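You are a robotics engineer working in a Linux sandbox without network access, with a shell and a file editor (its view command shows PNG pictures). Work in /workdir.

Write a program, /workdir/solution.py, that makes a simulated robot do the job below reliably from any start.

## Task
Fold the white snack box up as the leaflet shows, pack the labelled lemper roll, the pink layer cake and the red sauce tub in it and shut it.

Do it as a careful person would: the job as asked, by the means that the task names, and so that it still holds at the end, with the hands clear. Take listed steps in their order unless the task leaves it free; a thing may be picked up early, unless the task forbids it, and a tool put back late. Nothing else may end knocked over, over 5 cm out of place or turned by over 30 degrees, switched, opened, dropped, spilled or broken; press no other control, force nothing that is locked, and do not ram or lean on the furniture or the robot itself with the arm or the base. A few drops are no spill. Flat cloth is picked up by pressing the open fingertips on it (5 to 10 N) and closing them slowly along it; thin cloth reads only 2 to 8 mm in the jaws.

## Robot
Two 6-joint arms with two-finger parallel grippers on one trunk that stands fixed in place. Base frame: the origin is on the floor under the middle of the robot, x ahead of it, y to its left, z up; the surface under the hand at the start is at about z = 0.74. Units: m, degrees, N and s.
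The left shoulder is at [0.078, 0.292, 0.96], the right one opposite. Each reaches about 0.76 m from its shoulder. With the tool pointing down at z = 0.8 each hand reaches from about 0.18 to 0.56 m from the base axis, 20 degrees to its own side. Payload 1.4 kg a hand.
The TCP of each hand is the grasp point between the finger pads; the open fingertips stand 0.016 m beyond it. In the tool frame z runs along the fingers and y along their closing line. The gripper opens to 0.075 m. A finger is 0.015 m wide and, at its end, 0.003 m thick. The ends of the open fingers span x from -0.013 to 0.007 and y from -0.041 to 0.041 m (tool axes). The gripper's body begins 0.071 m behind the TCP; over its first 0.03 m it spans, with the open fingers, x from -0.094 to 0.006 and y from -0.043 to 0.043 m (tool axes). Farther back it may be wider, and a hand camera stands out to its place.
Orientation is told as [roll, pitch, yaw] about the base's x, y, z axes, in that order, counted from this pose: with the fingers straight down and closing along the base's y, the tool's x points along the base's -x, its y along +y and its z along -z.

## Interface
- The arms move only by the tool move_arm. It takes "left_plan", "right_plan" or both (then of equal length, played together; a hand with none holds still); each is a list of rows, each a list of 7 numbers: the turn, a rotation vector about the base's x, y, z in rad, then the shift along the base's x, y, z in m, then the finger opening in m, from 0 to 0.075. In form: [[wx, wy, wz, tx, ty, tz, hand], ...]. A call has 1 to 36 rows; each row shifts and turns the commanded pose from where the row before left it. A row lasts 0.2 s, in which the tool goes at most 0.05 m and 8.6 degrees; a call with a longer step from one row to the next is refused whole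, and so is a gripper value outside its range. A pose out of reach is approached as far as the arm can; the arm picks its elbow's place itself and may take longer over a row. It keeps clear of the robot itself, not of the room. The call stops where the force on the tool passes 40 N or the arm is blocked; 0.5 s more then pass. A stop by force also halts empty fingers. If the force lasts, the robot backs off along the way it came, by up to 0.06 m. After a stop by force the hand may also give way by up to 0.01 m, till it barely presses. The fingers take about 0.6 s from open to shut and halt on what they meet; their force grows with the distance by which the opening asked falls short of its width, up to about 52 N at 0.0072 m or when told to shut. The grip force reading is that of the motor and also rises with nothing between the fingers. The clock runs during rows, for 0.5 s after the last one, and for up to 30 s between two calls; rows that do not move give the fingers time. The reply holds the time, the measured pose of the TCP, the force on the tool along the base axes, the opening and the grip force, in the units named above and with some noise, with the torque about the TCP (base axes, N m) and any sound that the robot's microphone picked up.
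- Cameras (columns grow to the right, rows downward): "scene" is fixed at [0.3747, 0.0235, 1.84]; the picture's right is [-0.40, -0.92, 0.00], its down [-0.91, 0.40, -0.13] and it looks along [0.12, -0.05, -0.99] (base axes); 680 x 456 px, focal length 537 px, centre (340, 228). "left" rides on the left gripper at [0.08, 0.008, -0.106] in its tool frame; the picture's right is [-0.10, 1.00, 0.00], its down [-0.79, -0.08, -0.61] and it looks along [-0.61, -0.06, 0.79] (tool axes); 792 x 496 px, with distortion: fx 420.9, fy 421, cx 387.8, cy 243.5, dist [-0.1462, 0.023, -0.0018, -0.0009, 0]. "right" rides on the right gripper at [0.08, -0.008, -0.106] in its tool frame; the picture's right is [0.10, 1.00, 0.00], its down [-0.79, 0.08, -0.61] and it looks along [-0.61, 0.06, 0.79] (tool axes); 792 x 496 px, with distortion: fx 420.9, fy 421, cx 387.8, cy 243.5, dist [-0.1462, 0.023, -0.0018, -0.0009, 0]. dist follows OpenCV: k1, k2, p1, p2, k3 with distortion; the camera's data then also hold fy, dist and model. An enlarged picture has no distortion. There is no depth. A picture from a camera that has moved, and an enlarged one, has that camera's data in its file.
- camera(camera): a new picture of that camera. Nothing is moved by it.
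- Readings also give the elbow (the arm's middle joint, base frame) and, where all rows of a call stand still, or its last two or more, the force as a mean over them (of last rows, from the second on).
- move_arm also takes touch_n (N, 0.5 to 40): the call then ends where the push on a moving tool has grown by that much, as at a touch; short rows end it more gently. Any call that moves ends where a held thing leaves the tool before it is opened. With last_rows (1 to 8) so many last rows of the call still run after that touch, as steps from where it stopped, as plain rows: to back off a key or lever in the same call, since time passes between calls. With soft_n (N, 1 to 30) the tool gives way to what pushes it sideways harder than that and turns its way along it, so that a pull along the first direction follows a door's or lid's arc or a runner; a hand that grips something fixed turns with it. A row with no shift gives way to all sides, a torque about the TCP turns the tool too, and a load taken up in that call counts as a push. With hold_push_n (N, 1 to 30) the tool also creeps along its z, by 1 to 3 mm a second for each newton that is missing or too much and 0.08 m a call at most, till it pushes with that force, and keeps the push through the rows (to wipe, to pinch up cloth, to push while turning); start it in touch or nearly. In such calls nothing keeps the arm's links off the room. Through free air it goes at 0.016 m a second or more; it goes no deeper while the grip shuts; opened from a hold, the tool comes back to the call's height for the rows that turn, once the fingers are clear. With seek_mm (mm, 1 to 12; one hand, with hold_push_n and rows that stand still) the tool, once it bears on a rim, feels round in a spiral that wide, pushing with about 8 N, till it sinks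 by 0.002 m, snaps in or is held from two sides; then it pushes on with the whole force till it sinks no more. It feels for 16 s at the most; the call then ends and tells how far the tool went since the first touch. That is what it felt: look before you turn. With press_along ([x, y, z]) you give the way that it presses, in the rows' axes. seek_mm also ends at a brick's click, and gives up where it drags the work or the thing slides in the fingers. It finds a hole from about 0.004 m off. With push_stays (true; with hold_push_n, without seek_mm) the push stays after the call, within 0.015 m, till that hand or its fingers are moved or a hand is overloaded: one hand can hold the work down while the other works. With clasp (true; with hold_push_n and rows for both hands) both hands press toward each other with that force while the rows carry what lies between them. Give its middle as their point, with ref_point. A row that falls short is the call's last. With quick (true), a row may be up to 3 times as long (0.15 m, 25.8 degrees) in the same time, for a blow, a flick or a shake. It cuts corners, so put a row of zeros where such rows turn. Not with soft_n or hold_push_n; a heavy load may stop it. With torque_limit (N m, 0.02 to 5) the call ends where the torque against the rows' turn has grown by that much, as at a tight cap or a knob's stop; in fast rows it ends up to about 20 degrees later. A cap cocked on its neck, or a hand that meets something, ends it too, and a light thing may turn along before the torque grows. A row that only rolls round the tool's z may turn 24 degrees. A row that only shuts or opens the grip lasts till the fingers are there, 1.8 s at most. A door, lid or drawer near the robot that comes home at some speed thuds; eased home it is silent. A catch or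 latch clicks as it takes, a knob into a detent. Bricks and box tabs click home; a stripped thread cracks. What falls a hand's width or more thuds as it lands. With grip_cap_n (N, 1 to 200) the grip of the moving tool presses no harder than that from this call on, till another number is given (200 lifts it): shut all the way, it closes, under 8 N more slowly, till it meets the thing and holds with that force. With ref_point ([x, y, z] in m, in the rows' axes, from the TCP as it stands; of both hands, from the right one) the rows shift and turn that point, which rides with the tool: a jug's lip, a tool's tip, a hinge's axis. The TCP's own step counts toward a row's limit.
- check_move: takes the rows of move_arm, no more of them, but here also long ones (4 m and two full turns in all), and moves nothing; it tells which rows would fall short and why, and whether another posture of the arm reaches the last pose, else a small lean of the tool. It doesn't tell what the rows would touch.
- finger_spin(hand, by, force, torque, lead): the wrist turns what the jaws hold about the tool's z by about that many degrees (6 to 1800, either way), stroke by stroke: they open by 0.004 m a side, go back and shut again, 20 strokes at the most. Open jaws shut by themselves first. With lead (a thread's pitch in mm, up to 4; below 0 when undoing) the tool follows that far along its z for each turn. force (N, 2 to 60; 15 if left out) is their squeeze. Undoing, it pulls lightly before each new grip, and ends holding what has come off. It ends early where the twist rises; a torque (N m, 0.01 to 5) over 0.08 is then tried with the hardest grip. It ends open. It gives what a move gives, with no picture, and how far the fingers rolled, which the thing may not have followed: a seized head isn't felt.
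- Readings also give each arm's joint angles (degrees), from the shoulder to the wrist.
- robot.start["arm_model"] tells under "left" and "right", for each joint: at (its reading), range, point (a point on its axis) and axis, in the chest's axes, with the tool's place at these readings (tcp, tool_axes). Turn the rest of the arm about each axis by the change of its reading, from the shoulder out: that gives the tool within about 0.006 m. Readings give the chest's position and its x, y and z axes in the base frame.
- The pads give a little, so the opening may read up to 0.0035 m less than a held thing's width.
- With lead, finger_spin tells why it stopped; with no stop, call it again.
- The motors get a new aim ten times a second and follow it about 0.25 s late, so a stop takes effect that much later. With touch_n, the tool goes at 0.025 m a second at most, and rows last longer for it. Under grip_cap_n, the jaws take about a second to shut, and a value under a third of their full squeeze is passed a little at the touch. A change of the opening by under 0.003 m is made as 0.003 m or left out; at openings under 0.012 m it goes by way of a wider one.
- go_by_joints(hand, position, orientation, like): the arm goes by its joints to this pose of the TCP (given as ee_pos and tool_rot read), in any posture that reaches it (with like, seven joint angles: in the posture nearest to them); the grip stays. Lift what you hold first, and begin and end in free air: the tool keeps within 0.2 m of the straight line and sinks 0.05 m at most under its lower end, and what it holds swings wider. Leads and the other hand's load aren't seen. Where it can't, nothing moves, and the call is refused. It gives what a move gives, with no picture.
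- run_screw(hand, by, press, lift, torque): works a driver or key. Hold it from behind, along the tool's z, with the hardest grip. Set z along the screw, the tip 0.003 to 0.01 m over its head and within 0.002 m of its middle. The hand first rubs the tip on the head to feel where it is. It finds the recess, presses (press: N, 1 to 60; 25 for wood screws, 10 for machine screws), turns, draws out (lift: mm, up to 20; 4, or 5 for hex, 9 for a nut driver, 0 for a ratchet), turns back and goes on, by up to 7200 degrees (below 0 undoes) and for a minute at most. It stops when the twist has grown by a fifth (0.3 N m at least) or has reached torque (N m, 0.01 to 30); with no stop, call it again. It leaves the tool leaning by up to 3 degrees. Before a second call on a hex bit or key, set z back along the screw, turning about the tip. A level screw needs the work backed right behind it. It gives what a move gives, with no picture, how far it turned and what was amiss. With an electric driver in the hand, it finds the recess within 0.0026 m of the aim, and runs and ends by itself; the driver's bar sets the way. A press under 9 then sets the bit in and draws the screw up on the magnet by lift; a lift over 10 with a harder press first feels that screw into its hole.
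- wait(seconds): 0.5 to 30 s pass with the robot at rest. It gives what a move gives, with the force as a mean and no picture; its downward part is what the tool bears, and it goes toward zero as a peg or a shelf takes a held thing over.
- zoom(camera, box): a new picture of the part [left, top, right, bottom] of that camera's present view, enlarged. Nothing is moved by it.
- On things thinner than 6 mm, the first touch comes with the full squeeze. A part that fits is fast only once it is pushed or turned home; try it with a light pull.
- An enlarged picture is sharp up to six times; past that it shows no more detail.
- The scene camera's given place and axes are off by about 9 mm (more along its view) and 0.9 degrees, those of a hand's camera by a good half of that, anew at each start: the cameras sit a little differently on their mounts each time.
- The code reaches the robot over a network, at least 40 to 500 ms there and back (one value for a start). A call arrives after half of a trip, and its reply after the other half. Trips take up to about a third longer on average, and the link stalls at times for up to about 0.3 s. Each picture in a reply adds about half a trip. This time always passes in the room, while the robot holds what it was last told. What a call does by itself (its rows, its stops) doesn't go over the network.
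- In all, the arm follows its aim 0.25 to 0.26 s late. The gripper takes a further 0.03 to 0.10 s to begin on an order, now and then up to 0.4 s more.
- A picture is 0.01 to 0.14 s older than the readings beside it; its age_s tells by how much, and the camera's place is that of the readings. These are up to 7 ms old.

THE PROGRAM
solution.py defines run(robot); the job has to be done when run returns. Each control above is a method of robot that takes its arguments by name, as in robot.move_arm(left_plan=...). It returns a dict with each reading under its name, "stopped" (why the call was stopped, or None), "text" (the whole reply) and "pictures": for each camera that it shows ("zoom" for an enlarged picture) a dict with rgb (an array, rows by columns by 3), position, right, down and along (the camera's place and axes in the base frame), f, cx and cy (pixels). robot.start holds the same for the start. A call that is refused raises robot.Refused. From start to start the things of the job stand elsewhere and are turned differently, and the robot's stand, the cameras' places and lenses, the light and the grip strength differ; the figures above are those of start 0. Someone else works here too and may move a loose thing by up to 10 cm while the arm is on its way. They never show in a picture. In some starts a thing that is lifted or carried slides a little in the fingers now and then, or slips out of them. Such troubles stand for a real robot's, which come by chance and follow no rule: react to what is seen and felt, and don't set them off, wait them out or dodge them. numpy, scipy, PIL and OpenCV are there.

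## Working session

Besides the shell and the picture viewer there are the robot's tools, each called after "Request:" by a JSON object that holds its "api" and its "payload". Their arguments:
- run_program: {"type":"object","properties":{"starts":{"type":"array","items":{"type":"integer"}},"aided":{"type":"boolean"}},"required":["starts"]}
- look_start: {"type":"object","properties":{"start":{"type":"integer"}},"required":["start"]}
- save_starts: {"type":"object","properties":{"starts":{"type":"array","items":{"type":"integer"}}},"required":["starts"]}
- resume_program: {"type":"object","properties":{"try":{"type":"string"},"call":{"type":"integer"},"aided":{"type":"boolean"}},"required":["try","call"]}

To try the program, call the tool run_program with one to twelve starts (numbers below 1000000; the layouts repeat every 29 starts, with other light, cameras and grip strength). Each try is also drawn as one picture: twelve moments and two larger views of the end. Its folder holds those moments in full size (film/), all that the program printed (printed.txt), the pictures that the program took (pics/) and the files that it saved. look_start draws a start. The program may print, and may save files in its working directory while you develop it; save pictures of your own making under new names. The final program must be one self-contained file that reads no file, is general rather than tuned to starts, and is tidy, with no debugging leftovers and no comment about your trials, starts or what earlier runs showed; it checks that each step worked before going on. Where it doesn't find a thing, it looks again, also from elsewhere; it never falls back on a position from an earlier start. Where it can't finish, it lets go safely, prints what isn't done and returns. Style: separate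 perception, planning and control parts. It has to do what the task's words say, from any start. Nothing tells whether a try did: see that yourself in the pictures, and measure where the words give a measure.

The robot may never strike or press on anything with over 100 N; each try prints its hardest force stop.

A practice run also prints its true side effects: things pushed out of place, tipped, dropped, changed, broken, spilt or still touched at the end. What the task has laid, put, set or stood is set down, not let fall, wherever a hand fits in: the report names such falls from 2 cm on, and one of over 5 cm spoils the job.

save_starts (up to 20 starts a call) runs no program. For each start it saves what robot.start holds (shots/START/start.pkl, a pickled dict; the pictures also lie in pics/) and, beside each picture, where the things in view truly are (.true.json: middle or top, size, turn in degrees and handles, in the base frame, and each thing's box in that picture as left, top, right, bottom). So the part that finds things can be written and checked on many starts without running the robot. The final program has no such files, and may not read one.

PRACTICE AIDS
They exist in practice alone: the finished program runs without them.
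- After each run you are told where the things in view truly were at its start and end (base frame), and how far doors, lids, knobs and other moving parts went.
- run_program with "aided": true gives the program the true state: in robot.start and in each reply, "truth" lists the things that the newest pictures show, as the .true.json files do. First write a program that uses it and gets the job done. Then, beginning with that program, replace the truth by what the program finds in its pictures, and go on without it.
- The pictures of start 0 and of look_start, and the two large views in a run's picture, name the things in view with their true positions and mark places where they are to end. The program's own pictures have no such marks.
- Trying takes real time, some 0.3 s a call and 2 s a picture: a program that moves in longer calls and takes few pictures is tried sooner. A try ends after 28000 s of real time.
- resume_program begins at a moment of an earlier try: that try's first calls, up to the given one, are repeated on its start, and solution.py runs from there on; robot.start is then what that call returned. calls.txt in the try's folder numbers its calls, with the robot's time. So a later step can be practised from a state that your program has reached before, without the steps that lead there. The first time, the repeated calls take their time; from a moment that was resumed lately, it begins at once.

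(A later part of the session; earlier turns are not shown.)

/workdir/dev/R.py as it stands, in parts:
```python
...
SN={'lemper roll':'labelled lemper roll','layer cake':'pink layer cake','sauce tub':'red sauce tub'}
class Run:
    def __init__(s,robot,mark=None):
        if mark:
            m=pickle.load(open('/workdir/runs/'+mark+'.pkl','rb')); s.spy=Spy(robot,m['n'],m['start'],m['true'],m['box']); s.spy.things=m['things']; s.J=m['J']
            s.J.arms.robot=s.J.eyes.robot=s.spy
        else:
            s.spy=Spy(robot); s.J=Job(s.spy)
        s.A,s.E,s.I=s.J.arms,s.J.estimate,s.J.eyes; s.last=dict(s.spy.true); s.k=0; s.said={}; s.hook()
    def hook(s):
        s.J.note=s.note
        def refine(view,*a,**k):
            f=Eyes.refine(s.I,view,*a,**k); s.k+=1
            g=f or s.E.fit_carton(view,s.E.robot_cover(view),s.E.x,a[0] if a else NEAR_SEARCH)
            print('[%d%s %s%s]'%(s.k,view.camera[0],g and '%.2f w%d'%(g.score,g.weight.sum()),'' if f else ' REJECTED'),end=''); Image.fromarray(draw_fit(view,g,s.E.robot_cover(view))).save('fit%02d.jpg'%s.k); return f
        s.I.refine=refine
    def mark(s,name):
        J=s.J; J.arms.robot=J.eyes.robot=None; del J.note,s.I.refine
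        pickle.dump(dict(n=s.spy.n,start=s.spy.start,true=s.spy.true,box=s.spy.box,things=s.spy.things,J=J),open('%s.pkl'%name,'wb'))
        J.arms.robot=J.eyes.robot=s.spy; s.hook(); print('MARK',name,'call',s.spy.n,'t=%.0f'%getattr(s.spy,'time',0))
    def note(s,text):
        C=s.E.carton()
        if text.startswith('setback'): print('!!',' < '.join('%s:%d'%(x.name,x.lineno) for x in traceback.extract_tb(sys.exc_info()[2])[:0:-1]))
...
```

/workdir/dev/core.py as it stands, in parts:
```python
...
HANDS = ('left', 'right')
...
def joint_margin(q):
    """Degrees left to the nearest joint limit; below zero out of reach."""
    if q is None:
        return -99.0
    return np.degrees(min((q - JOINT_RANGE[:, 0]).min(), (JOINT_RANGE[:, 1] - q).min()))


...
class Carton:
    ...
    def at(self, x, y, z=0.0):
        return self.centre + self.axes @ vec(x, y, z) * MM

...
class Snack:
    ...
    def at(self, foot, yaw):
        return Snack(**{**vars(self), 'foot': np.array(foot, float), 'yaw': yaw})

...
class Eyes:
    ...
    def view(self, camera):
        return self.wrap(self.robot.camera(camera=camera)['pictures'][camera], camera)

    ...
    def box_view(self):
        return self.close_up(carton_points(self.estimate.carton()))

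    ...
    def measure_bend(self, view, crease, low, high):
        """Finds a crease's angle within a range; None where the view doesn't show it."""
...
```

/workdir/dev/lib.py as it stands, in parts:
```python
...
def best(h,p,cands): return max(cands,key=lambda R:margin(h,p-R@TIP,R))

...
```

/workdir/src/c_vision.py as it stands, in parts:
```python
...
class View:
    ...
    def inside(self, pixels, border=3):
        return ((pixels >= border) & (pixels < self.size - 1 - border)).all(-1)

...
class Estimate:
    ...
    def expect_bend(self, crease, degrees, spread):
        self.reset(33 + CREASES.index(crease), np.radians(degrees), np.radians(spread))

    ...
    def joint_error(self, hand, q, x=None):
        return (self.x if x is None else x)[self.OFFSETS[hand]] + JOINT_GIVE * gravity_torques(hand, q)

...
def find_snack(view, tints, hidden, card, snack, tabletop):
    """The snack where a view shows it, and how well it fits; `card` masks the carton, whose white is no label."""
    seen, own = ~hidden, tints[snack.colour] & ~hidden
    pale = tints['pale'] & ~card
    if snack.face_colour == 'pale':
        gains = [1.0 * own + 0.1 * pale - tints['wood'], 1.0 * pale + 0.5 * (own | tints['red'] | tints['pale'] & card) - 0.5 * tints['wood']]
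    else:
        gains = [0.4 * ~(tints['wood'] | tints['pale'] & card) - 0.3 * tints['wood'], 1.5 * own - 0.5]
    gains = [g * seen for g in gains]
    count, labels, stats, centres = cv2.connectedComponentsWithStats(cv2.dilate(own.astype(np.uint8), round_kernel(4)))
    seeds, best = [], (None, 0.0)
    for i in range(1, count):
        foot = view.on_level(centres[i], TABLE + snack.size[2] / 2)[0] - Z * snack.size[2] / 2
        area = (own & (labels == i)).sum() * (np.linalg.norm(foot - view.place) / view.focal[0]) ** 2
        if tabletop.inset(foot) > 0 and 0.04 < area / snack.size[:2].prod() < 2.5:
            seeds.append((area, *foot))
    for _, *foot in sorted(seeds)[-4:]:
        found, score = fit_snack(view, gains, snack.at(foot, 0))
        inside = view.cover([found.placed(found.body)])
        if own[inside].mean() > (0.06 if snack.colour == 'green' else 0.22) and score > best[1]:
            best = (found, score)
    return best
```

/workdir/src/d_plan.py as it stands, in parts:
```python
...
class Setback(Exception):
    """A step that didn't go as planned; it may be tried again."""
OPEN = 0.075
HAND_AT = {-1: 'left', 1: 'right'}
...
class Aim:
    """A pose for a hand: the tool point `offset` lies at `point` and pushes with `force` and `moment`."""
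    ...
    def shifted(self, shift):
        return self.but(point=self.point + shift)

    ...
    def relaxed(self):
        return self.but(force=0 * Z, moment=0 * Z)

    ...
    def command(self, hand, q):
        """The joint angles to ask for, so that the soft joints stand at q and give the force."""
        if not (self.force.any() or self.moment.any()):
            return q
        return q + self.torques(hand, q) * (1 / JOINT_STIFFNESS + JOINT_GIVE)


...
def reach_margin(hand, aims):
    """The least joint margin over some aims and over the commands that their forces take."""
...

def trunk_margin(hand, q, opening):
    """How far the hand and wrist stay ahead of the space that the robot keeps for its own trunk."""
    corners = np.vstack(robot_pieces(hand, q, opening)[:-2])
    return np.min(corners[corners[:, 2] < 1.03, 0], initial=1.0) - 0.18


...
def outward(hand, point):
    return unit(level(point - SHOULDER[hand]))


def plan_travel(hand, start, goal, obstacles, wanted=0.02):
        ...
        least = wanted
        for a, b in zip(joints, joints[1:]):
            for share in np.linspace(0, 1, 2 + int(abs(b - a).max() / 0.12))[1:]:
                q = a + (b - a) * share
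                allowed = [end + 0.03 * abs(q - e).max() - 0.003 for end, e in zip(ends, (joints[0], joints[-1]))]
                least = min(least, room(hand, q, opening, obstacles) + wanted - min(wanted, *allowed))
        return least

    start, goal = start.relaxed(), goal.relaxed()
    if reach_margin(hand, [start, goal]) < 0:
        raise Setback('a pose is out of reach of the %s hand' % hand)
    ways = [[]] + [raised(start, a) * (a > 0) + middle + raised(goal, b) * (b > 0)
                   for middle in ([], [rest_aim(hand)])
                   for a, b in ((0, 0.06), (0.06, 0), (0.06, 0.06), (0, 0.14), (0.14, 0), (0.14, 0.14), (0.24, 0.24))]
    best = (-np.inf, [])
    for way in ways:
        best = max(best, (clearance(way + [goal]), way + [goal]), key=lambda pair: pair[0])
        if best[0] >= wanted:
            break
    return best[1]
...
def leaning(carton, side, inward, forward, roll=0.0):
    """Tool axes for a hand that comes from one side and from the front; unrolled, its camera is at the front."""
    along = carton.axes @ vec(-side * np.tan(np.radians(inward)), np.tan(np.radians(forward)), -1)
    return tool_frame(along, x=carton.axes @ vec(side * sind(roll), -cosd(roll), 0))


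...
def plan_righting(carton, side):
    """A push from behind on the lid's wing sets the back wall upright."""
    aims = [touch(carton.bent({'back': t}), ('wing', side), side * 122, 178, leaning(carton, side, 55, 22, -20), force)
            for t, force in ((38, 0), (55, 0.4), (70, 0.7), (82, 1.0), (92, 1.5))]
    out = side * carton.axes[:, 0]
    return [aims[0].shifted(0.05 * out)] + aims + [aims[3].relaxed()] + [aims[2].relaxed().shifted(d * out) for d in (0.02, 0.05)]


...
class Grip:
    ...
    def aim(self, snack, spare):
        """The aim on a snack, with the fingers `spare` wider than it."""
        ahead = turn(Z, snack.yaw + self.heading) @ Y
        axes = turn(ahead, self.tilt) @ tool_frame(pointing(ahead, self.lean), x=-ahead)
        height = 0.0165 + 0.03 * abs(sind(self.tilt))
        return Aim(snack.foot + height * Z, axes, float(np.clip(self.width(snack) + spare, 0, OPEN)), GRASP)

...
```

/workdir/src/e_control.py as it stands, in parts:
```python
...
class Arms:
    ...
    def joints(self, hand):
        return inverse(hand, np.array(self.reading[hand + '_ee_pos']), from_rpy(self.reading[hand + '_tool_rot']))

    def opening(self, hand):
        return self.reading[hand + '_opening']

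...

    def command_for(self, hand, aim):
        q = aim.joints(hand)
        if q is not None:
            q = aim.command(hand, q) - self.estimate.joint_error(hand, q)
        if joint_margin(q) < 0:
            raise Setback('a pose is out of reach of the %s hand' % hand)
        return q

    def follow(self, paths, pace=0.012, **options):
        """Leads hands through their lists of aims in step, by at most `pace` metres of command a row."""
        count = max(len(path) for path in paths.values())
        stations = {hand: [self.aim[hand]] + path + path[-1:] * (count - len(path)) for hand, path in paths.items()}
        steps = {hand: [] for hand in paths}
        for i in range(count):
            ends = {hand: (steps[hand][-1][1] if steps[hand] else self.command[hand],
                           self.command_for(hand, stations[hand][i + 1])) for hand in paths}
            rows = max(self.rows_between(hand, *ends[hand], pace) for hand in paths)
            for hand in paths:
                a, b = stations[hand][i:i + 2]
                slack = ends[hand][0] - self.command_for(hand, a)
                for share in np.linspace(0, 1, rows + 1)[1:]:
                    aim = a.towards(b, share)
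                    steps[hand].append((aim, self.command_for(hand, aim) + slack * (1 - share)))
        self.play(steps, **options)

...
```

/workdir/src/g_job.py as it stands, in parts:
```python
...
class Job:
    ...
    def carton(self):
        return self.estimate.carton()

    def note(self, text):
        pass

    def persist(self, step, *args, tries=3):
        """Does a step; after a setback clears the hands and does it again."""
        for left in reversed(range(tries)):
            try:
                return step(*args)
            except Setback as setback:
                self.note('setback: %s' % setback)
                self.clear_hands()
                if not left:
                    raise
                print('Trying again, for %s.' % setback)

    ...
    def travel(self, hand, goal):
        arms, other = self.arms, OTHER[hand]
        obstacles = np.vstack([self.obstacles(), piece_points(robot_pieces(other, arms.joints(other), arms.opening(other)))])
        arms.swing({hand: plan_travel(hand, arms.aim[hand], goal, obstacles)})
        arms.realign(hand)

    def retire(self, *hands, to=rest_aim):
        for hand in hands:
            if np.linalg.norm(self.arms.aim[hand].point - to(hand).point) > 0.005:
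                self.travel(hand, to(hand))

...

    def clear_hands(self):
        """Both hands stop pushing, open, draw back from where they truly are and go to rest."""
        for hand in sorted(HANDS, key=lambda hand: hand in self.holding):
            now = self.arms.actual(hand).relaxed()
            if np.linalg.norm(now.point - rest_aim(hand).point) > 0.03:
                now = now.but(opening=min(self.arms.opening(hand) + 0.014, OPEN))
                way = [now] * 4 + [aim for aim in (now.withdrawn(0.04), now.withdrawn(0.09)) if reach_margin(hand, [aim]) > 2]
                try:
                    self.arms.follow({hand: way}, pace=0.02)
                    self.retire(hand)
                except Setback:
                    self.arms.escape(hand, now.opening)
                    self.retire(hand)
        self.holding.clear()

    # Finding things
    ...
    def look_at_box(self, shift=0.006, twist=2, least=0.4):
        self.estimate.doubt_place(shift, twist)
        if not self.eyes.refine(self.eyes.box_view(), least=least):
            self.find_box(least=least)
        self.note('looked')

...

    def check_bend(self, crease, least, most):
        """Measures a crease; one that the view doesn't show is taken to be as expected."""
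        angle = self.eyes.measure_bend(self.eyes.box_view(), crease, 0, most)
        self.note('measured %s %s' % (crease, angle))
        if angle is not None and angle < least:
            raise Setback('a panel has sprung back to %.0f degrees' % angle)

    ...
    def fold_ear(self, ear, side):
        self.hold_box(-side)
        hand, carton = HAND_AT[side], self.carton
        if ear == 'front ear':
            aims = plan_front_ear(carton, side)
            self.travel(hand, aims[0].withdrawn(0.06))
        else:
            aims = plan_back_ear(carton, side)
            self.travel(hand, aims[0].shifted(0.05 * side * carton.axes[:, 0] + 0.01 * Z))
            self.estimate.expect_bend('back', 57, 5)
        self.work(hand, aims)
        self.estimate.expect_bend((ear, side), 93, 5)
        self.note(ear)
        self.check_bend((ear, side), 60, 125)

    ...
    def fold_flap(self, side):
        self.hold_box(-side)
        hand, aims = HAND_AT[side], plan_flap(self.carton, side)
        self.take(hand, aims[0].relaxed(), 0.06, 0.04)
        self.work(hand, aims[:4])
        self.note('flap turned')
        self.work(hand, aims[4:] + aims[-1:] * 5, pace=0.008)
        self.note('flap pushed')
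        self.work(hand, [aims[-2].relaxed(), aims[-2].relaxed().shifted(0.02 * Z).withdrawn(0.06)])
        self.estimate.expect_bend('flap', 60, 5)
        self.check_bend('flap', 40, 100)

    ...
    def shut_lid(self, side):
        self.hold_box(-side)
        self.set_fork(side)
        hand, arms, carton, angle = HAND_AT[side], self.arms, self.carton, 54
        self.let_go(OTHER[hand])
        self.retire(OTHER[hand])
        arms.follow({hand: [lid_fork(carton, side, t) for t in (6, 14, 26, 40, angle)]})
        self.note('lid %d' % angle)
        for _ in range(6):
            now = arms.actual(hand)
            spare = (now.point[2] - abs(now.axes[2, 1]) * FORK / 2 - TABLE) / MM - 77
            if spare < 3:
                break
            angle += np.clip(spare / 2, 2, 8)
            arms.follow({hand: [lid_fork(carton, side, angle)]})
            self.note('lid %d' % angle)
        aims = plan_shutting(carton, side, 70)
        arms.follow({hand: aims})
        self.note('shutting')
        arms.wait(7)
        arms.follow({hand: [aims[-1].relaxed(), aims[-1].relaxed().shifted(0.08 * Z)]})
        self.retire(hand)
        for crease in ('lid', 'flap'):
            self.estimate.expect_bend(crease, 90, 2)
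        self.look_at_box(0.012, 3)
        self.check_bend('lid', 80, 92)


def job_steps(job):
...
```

```bash
cd /workdir && sed -n 1,156p src/a_math.py; sed -n 1,242p src/b_model.py
```

```text
import re
from itertools import islice

import numpy as np
import cv2
from scipy.spatial import ConvexHull, cKDTree
from scipy.spatial.transform import Rotation

# ----------------------------------------------------------------------------
# Geometry
# ----------------------------------------------------------------------------
MM = 0.001
X, Y, Z = np.eye(3)
HANDS = ('left', 'right')
SIDE = {'left': 1.0, 'right': -1.0}
OTHER = {'left': 'right', 'right': 'left'}
TOOL_DOWN = np.diag([-1.0, 1.0, -1.0])


def vec(*v):
    return np.array(v, float)


def unit(v):
    v = np.asarray(v, float)
    return v / np.linalg.norm(v)


def level(v):
    return v * vec(1, 1, 0)


def bearing(v):
    return np.degrees(np.arctan2(v[1], v[0]))


def sind(a):
    return np.sin(np.radians(a))


def cosd(a):
    return np.cos(np.radians(a))


def wrap(a, period=360.0):
    return (a + period / 2) % period - period / 2


def exp_rot(w):
    return cv2.Rodrigues(np.asarray(w, float))[0]


def log_rot(R):
    return Rotation.from_matrix(R).as_rotvec()


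def turn(axis, degrees):
    return exp_rot(np.asarray(axis, float) * np.radians(degrees))


def rot_x(t):
    c, s = np.cos(t), np.sin(t)
    return np.array([[1.0, 0, 0], [0, c, -s], [0, s, c]])


def rot_y(t):
    c, s = np.cos(t), np.sin(t)
    return np.array([[c, 0, s], [0, 1.0, 0], [-s, 0, c]])


def rot_z(t):
    c, s = np.cos(t), np.sin(t)
    return np.array([[c, -s, 0], [s, c, 0], [0, 0, 1.0]])


def from_rpy(rpy):
    return Rotation.from_euler('xyz', rpy, degrees=True).as_matrix() @ TOOL_DOWN


def to_rpy(R):
    return Rotation.from_matrix(R @ TOOL_DOWN).as_euler('xyz', degrees=True)


def tool_frame(z, x=None, y=None):
    """Tool axes with the fingers along z and the x or y axis as near as may be to the one given."""
    z = unit(z)
    if x is not None:
        x = unit(x - z * np.dot(x, z))
        return np.column_stack([x, np.cross(z, x), z])
    y = unit(y - z * np.dot(y, z))
    return np.column_stack([np.cross(y, z), y, z])


# ----------------------------------------------------------------------------
# The arms: yaw, shoulder, elbow, wrist pitch, wrist yaw, roll
# ----------------------------------------------------------------------------
UPPER_ARM, FOREARM, FOREARM_BEND, WRIST = 0.264, 0.25224, np.radians(13.76), 0.074
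WRIST_TO_TCP = vec(0.0443, 0.0, 0.166)
JOINT_RANGE = np.radians([[-148, 173], [-88, 118], [22, 175], [-88, 88], [2, 178], [-118, 118]])
JOINT_STIFFNESS = vec(80, 80, 80, 10, 10, 10)
JOINT_GIVE = vec(0.0005, 0.0005, 0.0023, 0.009, 0.012, 0.005)
SHOULDER = {hand: vec(0.06, 0.3 * SIDE[hand], 0.96) for hand in HANDS}


def arm_links(hand, q):
    """TCP, tool axes, and a point on and the direction of each joint's axis."""
    s = SIDE[hand]
    p0 = SHOULDER[hand]
    R1 = rot_z(-s * q[0])
    p1 = p0 + 0.02 * R1[:, 0]
    p2 = p1 + UPPER_ARM * (R1 @ rot_y(q[1]))[:, 2]
    p3 = p2 + FOREARM * (R1 @ rot_y(q[1] + q[2] - FOREARM_BEND))[:, 2]
    R4 = R1 @ rot_y(q[1] + q[2] + q[3])
    p4 = p3 + WRIST * R4[:, 2]
    R5 = R4 @ rot_x(-s * (q[4] - np.pi / 2))
    R = R5 @ rot_z(-s * q[5])
    axes = np.array([-s * Z, R1[:, 1], R1[:, 1], R1[:, 1], -s * R4[:, 0], -s * R5[:, 2]])
    return p4 + R @ WRIST_TO_TCP, R, np.array([p0, p1, p2, p3, p4, p4]), axes


def forward(hand, q):
    return arm_links(hand, q)[:2]


def jacobian(hand, q):
    p, _, points, axes = arm_links(hand, q)
    return np.vstack([np.cross(axes, p - points).T, axes.T])


def inverse(hand, p, R):
    s = SIDE[hand]
    w = p - R @ WRIST_TO_TCP - SHOULDER[hand]
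    yaw = np.arctan2(w[1], w[0])
    M = rot_z(-yaw) @ R
    swing = -np.arcsin(np.clip(M[1, 2], -1, 1))
    pitch = np.arctan2(M[0, 2], M[2, 2])
    if pitch < -1.0:
        pitch += 2 * np.pi
    N = rot_x(-swing) @ rot_y(-pitch) @ M
    out = np.hypot(w[0], w[1]) - 0.02 - WRIST * np.sin(pitch)
    up = w[2] - WRIST * np.cos(pitch)
    c = (out ** 2 + up ** 2 - UPPER_ARM ** 2 - FOREARM ** 2) / (2 * UPPER_ARM * FOREARM)
    if abs(c) > 1:
        return None
    bend = np.arccos(c)
    shoulder = np.arctan2(out, up) - np.arctan2(FOREARM * np.sin(bend), UPPER_ARM + FOREARM * c)
    elbow = bend + FOREARM_BEND
    return vec(-s * yaw, shoulder, elbow, pitch - shoulder - elbow, np.pi / 2 - s * swing,
               -s * np.arctan2(N[1, 0], N[0, 0]))


def joint_margin(q):
    """Degrees left to the nearest joint limit; below zero out of reach."""
    if q is None:
        return -99.0
    return np.degrees(min((q - JOINT_RANGE[:, 0]).min(), (JOINT_RANGE[:, 1] - q).min()))


# ----------------------------------------------------------------------------
# The carton. Its frame: x to the right wall, y to the lid, z up from the table; lengths in mm.
# ----------------------------------------------------------------------------
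TABLE = 0.74
HALF_CARD = 1.5


class Panel:
    """One face of the blank: its crease (a point and the direction away from it) and its cut edges."""

    def __init__(self, parent, crease, away, *cuts):
        self.parent = parent
        self.crease = vec(*crease, HALF_CARD)
        self.away = vec(*away, 0)
        self.axis = np.cross(self.away, Z)
        self.cuts = [np.array(c, float) for c in cuts]
        corners = np.vstack(self.cuts).astype(np.float32)
        self.hull = cv2.convexHull(corners, clockwise=False)[:, 0].astype(float)

    def mirrored(self, sx, sy, parent):
        flip = vec(sx, sy)
        cuts = [(c * flip)[::int(sx * sy)] for c in self.cuts]
        return Panel(parent, self.crease[:2] * flip, self.away[:2] * flip, *cuts)


def arc(cx, cy, r, a0, a1, n):
    return [(cx + r * cosd(a), cy + r * sind(a)) for a in np.linspace(a0, a1, n)]


def carton_panels():
    """All panels, parents first. Cut edges run with the card on their left."""
    slots = [[(x - 2.6, y - 13.1), (x - 2.6, y + 13.1), (x + 2.6, y + 13.1), (x + 2.6, y - 13.1), (x - 2.6, y - 13.1)]
             for x in (-91.3, 91.3) for y in (-32.2, 32.2)]
    corners = [[(98.2 * sx, 61.5 * sy)] for sx in (-1, 1) for sy in (-1, 1)]
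    P = {'base': Panel(None, (0, 0), (0, 1), *slots, *corners)}
    P['front'] = Panel('base', (0, -61.5), (0, -1), [(-95, -126), (-11, -126)], arc(0, -126, 11, 180, 0, 7),
                       [(11, -126), (95, -126)], [(95, -61.5)], [(-95, -61.5)])
    P['back'] = Panel('base', (0, 61.5), (0, 1), [(95, 126.5), (87, 126.5)], [(-87, 126.5), (-95, 126.5)],
                      [(95, 61.5)], [(-95, 61.5)])
    P['lid'] = Panel('back', (0, 126.5), (0, 1), [(87, 126.5)], [(-87, 126.5)], [(87, 239.4), (87, 246), (82, 246)],
                     [(-82, 246), (-87, 246), (-87, 239.4)])
    P['flap'] = Panel('lid', (0, 246), (0, 1), [(82, 246)] + arc(60, 282.5, 22, 0, 90, 5)
                      + arc(-60, 282.5, 22, 90, 180, 5) + [(-82, 246)])
    ear = Panel(None, (95, 0), (1, 0), [(95, 64.8), (147.8, 64.8), (151.7, 68.8), (151.7, 108.3), (127, 122), (95, 124)])
    outer = Panel(None, (98.2, 0), (1, 0), [(98.2, -62.9), (163.3, -62.9), (163.3, -58.6)],
                  [(163.3, 58.6), (163.3, 62.9), (98.2, 62.9)])
    rim = Panel(None, (163.3, 0), (1, 0), [(163.3, -58.6), (170, -58.6)], [(170, 58.6), (163.3, 58.6)])
    tab = [(232, 20.3), (235, 22.3), (235, 42.3), (232, 44.5)]
    inner = Panel(None, (170, 0), (1, 0), [(170, -58.6), (232, -55.7)] + [(x, -y) for x, y in tab[::-1]] + tab
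                  + [(232, 55.7), (170, 58.6)])
    wing = Panel(None, (87, 0), (1, 0), [(87, 129.2), (95.3, 130.6), (104.7, 134.6), (114.3, 141.6), (124, 151.7),
                                         (133, 163.2), (142.3, 179.6), (142.3, 219.4), (87, 239.4)])
    for s in (1, -1):
        P['front ear', s] = ear.mirrored(s, -1, 'front')
        P['back ear', s] = ear.mirrored(s, 1, 'back')
        P['outer', s] = outer.mirrored(s, 1, 'base')
        P['rim', s] = rim.mirrored(s, 1, ('outer', s))
        P['inner', s] = inner.mirrored(s, 1, ('rim', s))
        P['wing', s] = wing.mirrored(s, 1, 'lid')
    return P


PANELS = carton_panels()
NAMES = list(PANELS)
CREASES = NAMES[1:]


def creases_above(name):
    return [] if name == 'base' else creases_above(PANELS[name].parent) + [name]


MOVED_BY = np.array([[c in creases_above(n) for c in CREASES] for n in NAMES], float)


class Carton:
    """Where the carton lies, how far each crease is bent (degrees) and which panel is flat on the table."""

    def __init__(self, centre, yaw, bends=None, flat='base'):
        self.centre = vec(centre[0], centre[1], TABLE)
        self.yaw, self.flat = yaw, flat
        self.bends = dict.fromkeys(CREASES, 0.0) if bends is None else dict(bends)

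    def bent(self, bends):
        return Carton(self.centre, self.yaw, {**self.bends, **bends}, self.flat)

    def lying_on(self, flat):
        return Carton(self.centre, self.yaw, self.bends, flat)

    def towards(self, other, share):
        bends = {c: v + share * (other.bends[c] - v) for c, v in self.bends.items()}
        return Carton(self.centre + share * (other.centre - self.centre), self.yaw + share * wrap(other.yaw - self.yaw),
                      bends, self.flat)

    def near(self, other, shift, twist):
        return np.linalg.norm(self.centre - other.centre) < shift and abs(wrap(self.yaw - other.yaw)) < twist

    @property
    def axes(self):
        return rot_z(np.radians(self.yaw))

    def at(self, x, y, z=0.0):
        return self.centre + self.axes @ vec(x, y, z) * MM

    def local(self, p):
        return (p - self.centre) @ self.axes / MM

    def frames(self):
        """For each panel (R, t): its point p of the flat blank (mm) is at R p MM + t."""
        F = {'base': (self.axes, self.centre)}
        for name in CREASES:
            panel = PANELS[name]
            R, t = F[panel.parent]
            fold = turn(panel.axis, self.bends[name])
            F[name] = (R @ fold, t + R @ (panel.crease - fold @ panel.crease) * MM)
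        tip, origin = self.axes @ F[self.flat][0].T, F[self.flat][1]
        return {name: (tip @ R, self.centre + tip @ (t - origin)) for name, (R, t) in F.items()}

    def on(self, name, x, y, z=HALF_CARD):
        R, t = self.frames()[name]
        return R @ vec(x, y, z) * MM + t

    def normal(self, name):
        """The direction in which a panel's inner face looks."""
        return self.frames()[name][0][:, 2]

    def pieces(self):
        """The corners of each panel."""
        return [prism(PANELS[name].hull, 0, 2 * HALF_CARD) * MM @ R.T + t for name, (R, t) in self.frames().items()]


def panel_samples(panel, spacing=9.0):
    rim = [a + (b - a) * t for a, b in zip(panel.hull, np.roll(panel.hull, -1, 0))
           for t in np.arange(0, 1, min(1, spacing / 2 / np.linalg.norm(b - a)))]
    low, high = panel.hull.min(0), panel.hull.max(0)
    grid = [(x, y) for x in np.arange(low[0], high[0], 2 * spacing) for y in np.arange(low[1], high[1], 2 * spacing)
            if cv2.pointPolygonTest(panel.hull.astype(np.float32), (x, y), False) > 0]
    flat = np.array(rim + grid)
    return np.column_stack([flat, np.full(len(flat), HALF_CARD)]) * MM


PANEL_SAMPLES = {name: panel_samples(panel) for name, panel in PANELS.items()}


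def carton_points(carton, without=()):
    return np.vstack([PANEL_SAMPLES[n] @ R.T + t for n, (R, t) in carton.frames().items() if n not in without])


# ----------------------------------------------------------------------------
# The snacks. A snack's frame has x across it, y along it and z up from its foot; lengths in mm.
# ----------------------------------------------------------------------------
def prism(outline, *levels):
    return np.array([(x, y, z) for z in levels for x, y in outline], float)


def oblong(width, length):
    return [(sx * width / 2, sy * length / 2) for sx in (-1, 1) for sy in (-1, 1)]


def disc(diameter):
    return arc(0, 0, diameter / 2, 0, 337.5, 16)


class Snack:
    """Shape and colours of a thing to pack, the force to hold it with, and where it stands."""

    def __init__(self, name, body, face, colour, face_colour, squeeze, foot=0 * Z, yaw=0.0):
        self.name, self.body, self.face, self.colour, self.face_colour = name, body, face, colour, face_colour
        self.squeeze, self.foot, self.yaw = squeeze, foot, yaw

    @property
    def size(self):
        return np.ptp(self.body, axis=0) * MM

    @property
    def round(self):
        return abs(self.size[0] - self.size[1]) < MM

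    def at(self, foot, yaw):
        return Snack(**{**vars(self), 'foot': np.array(foot, float), 'yaw': yaw})

    def placed(self, points):
        return points * MM @ rot_z(np.radians(self.yaw)).T + self.foot

    def points(self):
        return piece_points([self.placed(self.body)])


SNACKS = [Snack('lemper roll', np.vstack([prism(oblong(38, 60), 7, 27), prism(oblong(26, 58), 0, 34)]),
                prism(oblong(29, 56), 34), 'green', 'pale', 4.5),
          Snack('layer cake', prism(oblong(32, 60), 0, 22), prism(oblong(32, 60), 22), 'pink', 'pink', 4.0),
          Snack('sauce tub', np.vstack([prism(disc(47), 22, 26), prism(disc(40), 0)]), prism(disc(36), 26), 'red', 'pale', 4.5)]


# ----------------------------------------------------------------------------
# The robot's shape, as convex pieces given by their corners
# ----------------------------------------------------------------------------
def cuboid(xs, ys, zs):
    return np.array([(x, y, z) for x in xs for y in ys for z in zs], float)


def piece_points(pieces):
    """Corners of convex pieces and points on the lines between them."""
    return np.vstack([(c[:, None] * t + c[::3] * (1 - t)).reshape(-1, 3) for c in pieces for t in (0.2, 0.5, 0.8)] + pieces)


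def rod(a, b, radius):
    axis = unit(b - a)
    u = unit(np.cross(axis, X if abs(axis[0]) < 0.7 else Y))
    ring = np.array([cosd(t) * u + sind(t) * np.cross(axis, u) for t in range(0, 360, 45)]) * radius
    return np.vstack([a + ring, b + ring])


FINGER = [np.array([(5, 0, 16), (-8, 0, 15), (6, 3, 15), (-8, 3, 15), (11, 0, -58), (11, 22, -58), (-59, 0, -58), (-59, 16, -58)], float),
          np.array([(11, 0, -58), (11, 22, -58), (-59, 0, -58), (-59, 16, -58), (12, 0, -72), (12, 23, -72), (-90, 0, -72), (-90, 16, -72)], float)]
PALM = [cuboid((-94, 6), (-50, 50), (-95, -71)), rod(vec(-44, 0, -90), vec(-44, 0, -140), 34)]
CAMERA_MOUNT = [rod(vec(-20, 0, -125), vec(85, 0, -118), 7), cuboid((72, 106), (-24, 24), (-136, -102))]


def gripper_pieces(opening):
    """The gripper's pieces in the tool frame (m): fingers, palm, camera."""
    fingers = [(piece + vec(0, opening / MM / 2, 0)) * vec(1, s, 1) for piece in FINGER for s in (1, -1)]
    return [piece * MM for piece in fingers + PALM + CAMERA_MOUNT]


def slider_piece(opening, hand):
    """The plate that carries one finger and reaches across the hand camera's view."""
    ends = (vec(-38, 24) + opening / MM / 2) * SIDE[hand]
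    return cuboid((-20, 12), ends, (-80, -66)) * MM


def arm_pieces(hand, q):
    """Wrist motor, wrist, forearm and upper arm in the base frame."""
    _, _, joints, axes = arm_links(hand, q)
    motor = rod(joints[4] - 0.035 * SIDE[hand] * axes[4], joints[4] + 0.098 * SIDE[hand] * axes[4], 0.036)
    return [motor] + [rod(joints[i], joints[i + 1], 0.048) for i in (3, 2, 1)]


def robot_pieces(hand, q, opening):
    p, R = forward(hand, q)
    return [piece @ R.T + p for piece in gripper_pieces(opening)] + arm_pieces(hand, q)
```

```bash
cd /workdir && python3 - <<'E'
p='src/d_plan.py'; s=open(p).read()
s=s.replace('''def trunk_margin(hand''','''def drawn_in(hand, aim):
    """An aim and its stand-ins ever nearer to the shoulder, for a pose at the end of the arm's reach."""
    return (aim.shifted(-back * outward(hand, aim.point)) for back in np.arange(0, 0.025, 0.003))


def trunk_margin(hand''')
s=s.replace('''    start, goal = start.relaxed(), goal.relaxed()
    if reach_margin(hand, [start, goal]) < 0:
        raise Setback('a pose is out of reach of the %s hand' % hand)
''','''    start, goal = (next((a for a in drawn_in(hand, aim.relaxed()) if reach_margin(hand, [a]) > 0), None) for aim in (start, goal))
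    if start is None or goal is None:
        raise Setback('a pose is out of reach of the %s hand' % hand)
''')
s=s.replace("for t, force in ((38, 0), (55, 0.4), (70, 0.7), (82, 1.0), (92, 1.5))]","for t, force in ((43, 0), (56, 0.4), (70, 0.7), (82, 1.0), (92, 1.5))]")
s=s.replace('''# ----------------------------------------------------------------------------
# Planning: sliding the flat blank''','''def side_lookout(carton, side):
    """From here the hand's camera sees the lid from its end, against the table."""
    return Aim(carton.at(side * 170, 0, 130), leaning(carton, side, 15, 0, 90), OPEN)


# ----------------------------------------------------------------------------
# Planning: sliding the flat blank''')
open(p,'w').write(s)
p='src/e_control.py'; s=open(p).read()
a=s.index("    def command_for"); b=s.index("    def follow")
s=s[:a]+'''    def command_for(self, hand, aim):
        for near in drawn_in(hand, aim):
            q = near.joints(hand)
            if q is not None:
                q = near.command(hand, q) - self.estimate.joint_error(hand, q)
            if joint_margin(q) > 0:
                return q
        raise Setback('a pose is out of reach of the %s hand' % hand)

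'''+s[b:]
open(p,'w').write(s)
p='src/g_job.py'; s=open(p).read()
s=s.replace('''        self.look_at_box(0.012, 3)
        self.check_bend('lid', 80, 92)''','''        self.look_at_box(0.012, 3)
        self.travel(hand, side_lookout(self.carton, side))
        self.check_bend(hand, 'lid', 80, 92)
        self.retire(hand)''')
s=s.replace("def check_bend(self, crease","def check_bend(self, hand, crease").replace("self.check_bend((","self.check_bend(hand, (").replace("self.check_bend('flap'","self.check_bend(hand, 'flap'")
s=s.replace('''                self.note('setback: %s' % setback)
                self.clear_hands()
''','''                self.note('setback: %s' % setback)
                self.clear_hands(keep_hold=left > 1)
''')
s=s.replace('''    def clear_hands(self):
        """Both hands stop pushing, open, draw back from where they truly are and go to rest."""
        for hand in sorted(HANDS, key=lambda hand: hand in self.holding):
''','''    def clear_hands(self, keep_hold):
        """The hands stop pushing, open, draw back from where they truly are and go to rest."""
        kept = {hand for hand in self.holding if keep_hold and self.arms.opening(hand) > 0.0012}
        if self.holding and not kept and max(self.carton.bends['inner', side] for side in HAND_AT) < 45:
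            self.estimate.expect_bend('front', 61, 5)
        for hand in sorted(set(HANDS) - kept, key=lambda hand: (hand in self.holding, hand)):
''')
s=s.replace("        self.holding.clear()\n","        self.holding = kept\n")
open(p,'w').write(s)
p='dev/R.py'; s=open(p).read()
s=s.replace("        s.I.refine=refine\n","""        s.I.refine=refine
        def check(hand,crease,least,most):
            vs=[s.I.view(hand),s.I.box_view()]; pickle.dump(dict(views=vs,E=s.E,true=s.spy.true,crease=crease,white=s.I.white,T=s.J.tabletop),open('chk%d.pkl'%s.spy.n,'wb'))
            s.note('checked')
            if crease!='lid' and not 'ear' in crease[0]: s.I.measure_bend(vs[1],crease,40,most)
        if LOGCHECK: s.J.check_bend=check
""").replace("del J.note,s.I.refine","del J.note,s.I.refine; vars(J).pop('check_bend',0)").replace("class Run:","LOGCHECK=True\nclass Run:")
open(p,'w').write(s)
p='src/c_vision.py'; s=open(p).read()
s=s.replace("if own[inside].mean() > (0.06 if snack.colour == 'green' else 0.22) and score > best[1]:","if own[inside].sum() > inside.sum() * (0.06 if snack.colour == 'green' else 0.22) and score > best[1]:")
open(p,'w').write(s)
E
python3 tools/build.py; grep -n "setback\|tilt \|edge\|raised" runs/075_start31/log.txt | head -12 | cut -c1-200; grep -n "tilt [0-9N]" runs/075*/log.txt | cut -c1-200; sed -n 1,30p runs/075_start36/log.txt | cut -c1-220
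```

```text
29:[37s 0.86 w328][38l 0.85 w150]#110 edge l(39,-124,-1)F(-0,4,-2)o30 r(30,89,5)F(-0,-0,-21)o75 box d(-9,1,0) | 
30:#112 raised l(35,-4,157)F(0,-0,-0)o30 r(30,89,4)F(-0,-2,-20)o75 box d(-9,1,0) | 
31:[39l 0.86 w171]#115 tilt 0.17235824974670852 l(-16,-117,100)F(-0,0,-0)o50 r(31,90,4)F(-0,-0,-21)o75 box d(-9,2,-0) | 
33:#115 setback: the base did not come up l(-16,-117,100)F(-0,0,-0)o50 r(31,90,4)F(-0,-0,-21)o75 box d(-9,2,-0) | 
36:[41s 0.86 w327][42l 0.85 w154]#126 edge l(37,-125,0)F(-0,5,-2)o31 r(28,88,5)F(-0,-0,-21)o75 box d(-11,-1,0) | 
37:#128 raised l(36,-24,167)F(-0,4,-5)o30 r(28,87,5)F(-0,-2,-20)o75 box d(-11,30,0) tilt60 | front=8.1 back=59.4 o+=2.0
38:[43l 0.64 w175]#131 tilt 20.769282971830066 l(-14,-116,99)F(0,-0,0)o50 r(29,88,4)F(-0,-0,-20)o75 box d(-10,4,0) tilt21 | front=0.9 back=20.4
158:#313 setback: a panel has sprung back to 42 degrees box d(-1,10,2) | 
174:#333 setback: the flap did not go between the fingers l(-27,-70,141)F(-0,0,1)o68 r(90,4,75)F(-0,1,-13)o7 box d(-1,10,1) | 
190:#357 setback: the flap did not go between the fingers l(-25,-61,154)F(-1,-0,1)o68 r(79,12,75)F(0,1,-13)o7 box d(-13,13,1) | 
runs/075_start29/log.txt:33:[33l 0.60 w173]#103 tilt 21.50904026605628 l(-16,-120,101)F(-0,1,-1)o50 r(29,91,6)F(-0,-1,-22)o75 box d(6,7,-1) tilt21 | front=1.0 back=21.2
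runs/075_start31/log.txt:31:[39l 0.86 w171]#115 tilt 0.17235824974670852 l(-16,-117,100)F(-0,0,-0)o50 r(31,90,4)F(-0,-0,-21)o75 box d(-9,2,-0) | 
runs/075_start31/log.txt:38:[43l 0.64 w175]#131 tilt 20.769282971830066 l(-14,-116,99)F(0,-0,0)o50 r(29,88,4)F(-0,-0,-20)o75 box d(-10,4,0) tilt21 | front=0.9 back=20.4
runs/075_start33/log.txt:31:[33l 0.65 w175]#121 tilt 20.03599077229348 l(-17,-119,99)F(-0,0,-0)o50 r(27,90,6)F(-0,-1,-22)o75 box d(5,-8,1) tilt20 | front=0.8 back=19.9
runs/075_start34/log.txt:27:[33r 0.59 w172]#110 tilt 20.072159538224007 l(-31,88,5)F(0,-1,-21)o75 r(16,-117,100)F(-0,-0,0)o50 box d(-0,5,1) tilt20 | front=0.8 back=19.9
runs/075_start35/log.txt:31:[33r 0.64 w173]#108 tilt 20.879323149194065 l(-31,87,0)F(-0,1,-19)o75 r(19,-119,100)F(-0,-0,0)o50 box d(12,-12,-1) tilt21 | front=0.9 back=20.5 o+=1.0?
runs/075_start36/log.txt:48:[36l 0.60 w178]#136 tilt 21.461620353907847 l(-16,-118,99)F(0,-0,0)o50 r(29,90,4)F(-0,-1,-21)o74 box d(-10,3,0) tilt21 | front=1.0 back=21.2
runs/075_start38/log.txt:33:[36l 0.61 w175]#118 tilt 21.271079462271903 l(-17,-119,100)F(-0,1,-0)o50 r(29,91,8)F(-0,-2,-22)o75 box d(8,10,-2) tilt21 | front=1.0 back=20.8
runs/075_start39/log.txt:35:[33l 0.62 w176]#119 tilt 20.382009282507614 l(-16,-118,99)F(0,-0,0)o50 r(30,88,4)F(-0,-0,-20)o75 box d(10,-8,2) tilt20 | front=0.9 back=20.2
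== 0 find the box and the snacks
[1s 0.86 w213][2s 0.87 w382][3l 0.86 w344][4l 0.86 w267][5l 0.85 w285][6r 0.86 w257][7r 0.86 w235][8r 0.85 w228]#22 snacks [0.71, 0.83, 0.85] roll at [441 279] err(-9,-5,-3) z0 tilt0 cake at [597 166] err(-11,-3,1) z0 ti
MARK 0 call 22 t=35
side 1
== 1 lay the blank out
[9s 0.86 w213][10s 0.87 w382]#25 snacks [0.75] roll at [441 279] err(-9,-5,1) z0 tilt0 open [74.9, 74.9]
#27 seen 0.79 open [74.9, 74.9]
#29 seen 0.79 roll at [441 279] err(-10,-2,-1) z0 tilt0 open [74.9, 74.9]
#32 gripped roll at [442 279] err(-11,-1,0) z0 tilt0 open [33.8, 74.9]
#34 set down roll at [375 285] err(56,-7,-26) z0 tilt0 open [33.8, 74.9]
#37 snacks [0.87] roll at [375 284] err(-11,-0,1) z0 tilt0 cake at [597 166] err(-11,-3,-1) z0 tilt0 open [74.9, 74.9]
#39 seen 0.82 open [68.8, 74.9]
#41 seen 0.80 cake at [597 166] err(-11,-2,1) z0 tilt0 open [68.8, 74.9]
#44 gripped cake at [598 166] err(-12,-3,0) z0 tilt0 open [28.8, 74.9]
  NOTE 45 stopped in row 13 (left hand): the held thing left the tool; the commanded pose is now the measured one
#45 trouble cake at [596 245] err(-10,-82,-54) z0 tilt0 open [15.1, 74.9]
!! play:1641 < follow:1605 < carry:1972 < move:1997 < move_aside:2017 < park:2010
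#45 setback: stopped in row 13 (left hand): the held thing left the tool; the commanded pose is now the measured one box d(-5,8,-0) | 
Trying again, for stopped in row 13 (left hand): the held thing left the tool; the commanded pose is now the measured one.
#49 snacks [0.88] cake at [596 245] err(-11,-4,-1) z0 tilt0 open [74.9, 74.9]
#51 seen 0.82 open [67.7, 74.9]
#53 seen 0.62 cake at [609 168] err(-24,75,1) z0 tilt0 open [67.7, 74.9]
!! pick:1954 < move:1992 < move_aside:2017 < park:2010
#53 setback: the layer cake is not where it was box d(-5,8,-0) | 
Trying again, for the layer cake is not where it was.
#56 snacks [0.85] cake at [609 168] err(-11,-4,0) z0 tilt0 open [74.9, 74.9]
#58 seen 0.73 open [68.8, 74.9]
#60 seen 0.69 cake at [609 168] err(-12,-2,0) z0 tilt0 open [68.8, 74.9]
#63 gripped cake at [611 169] err(-14,-2,0) z0 tilt0 open [28.4, 74.9]
#65 set down cake at [603 332] err(-6,-165,-55) z0 tilt0 open [28.4, 74.9]
```

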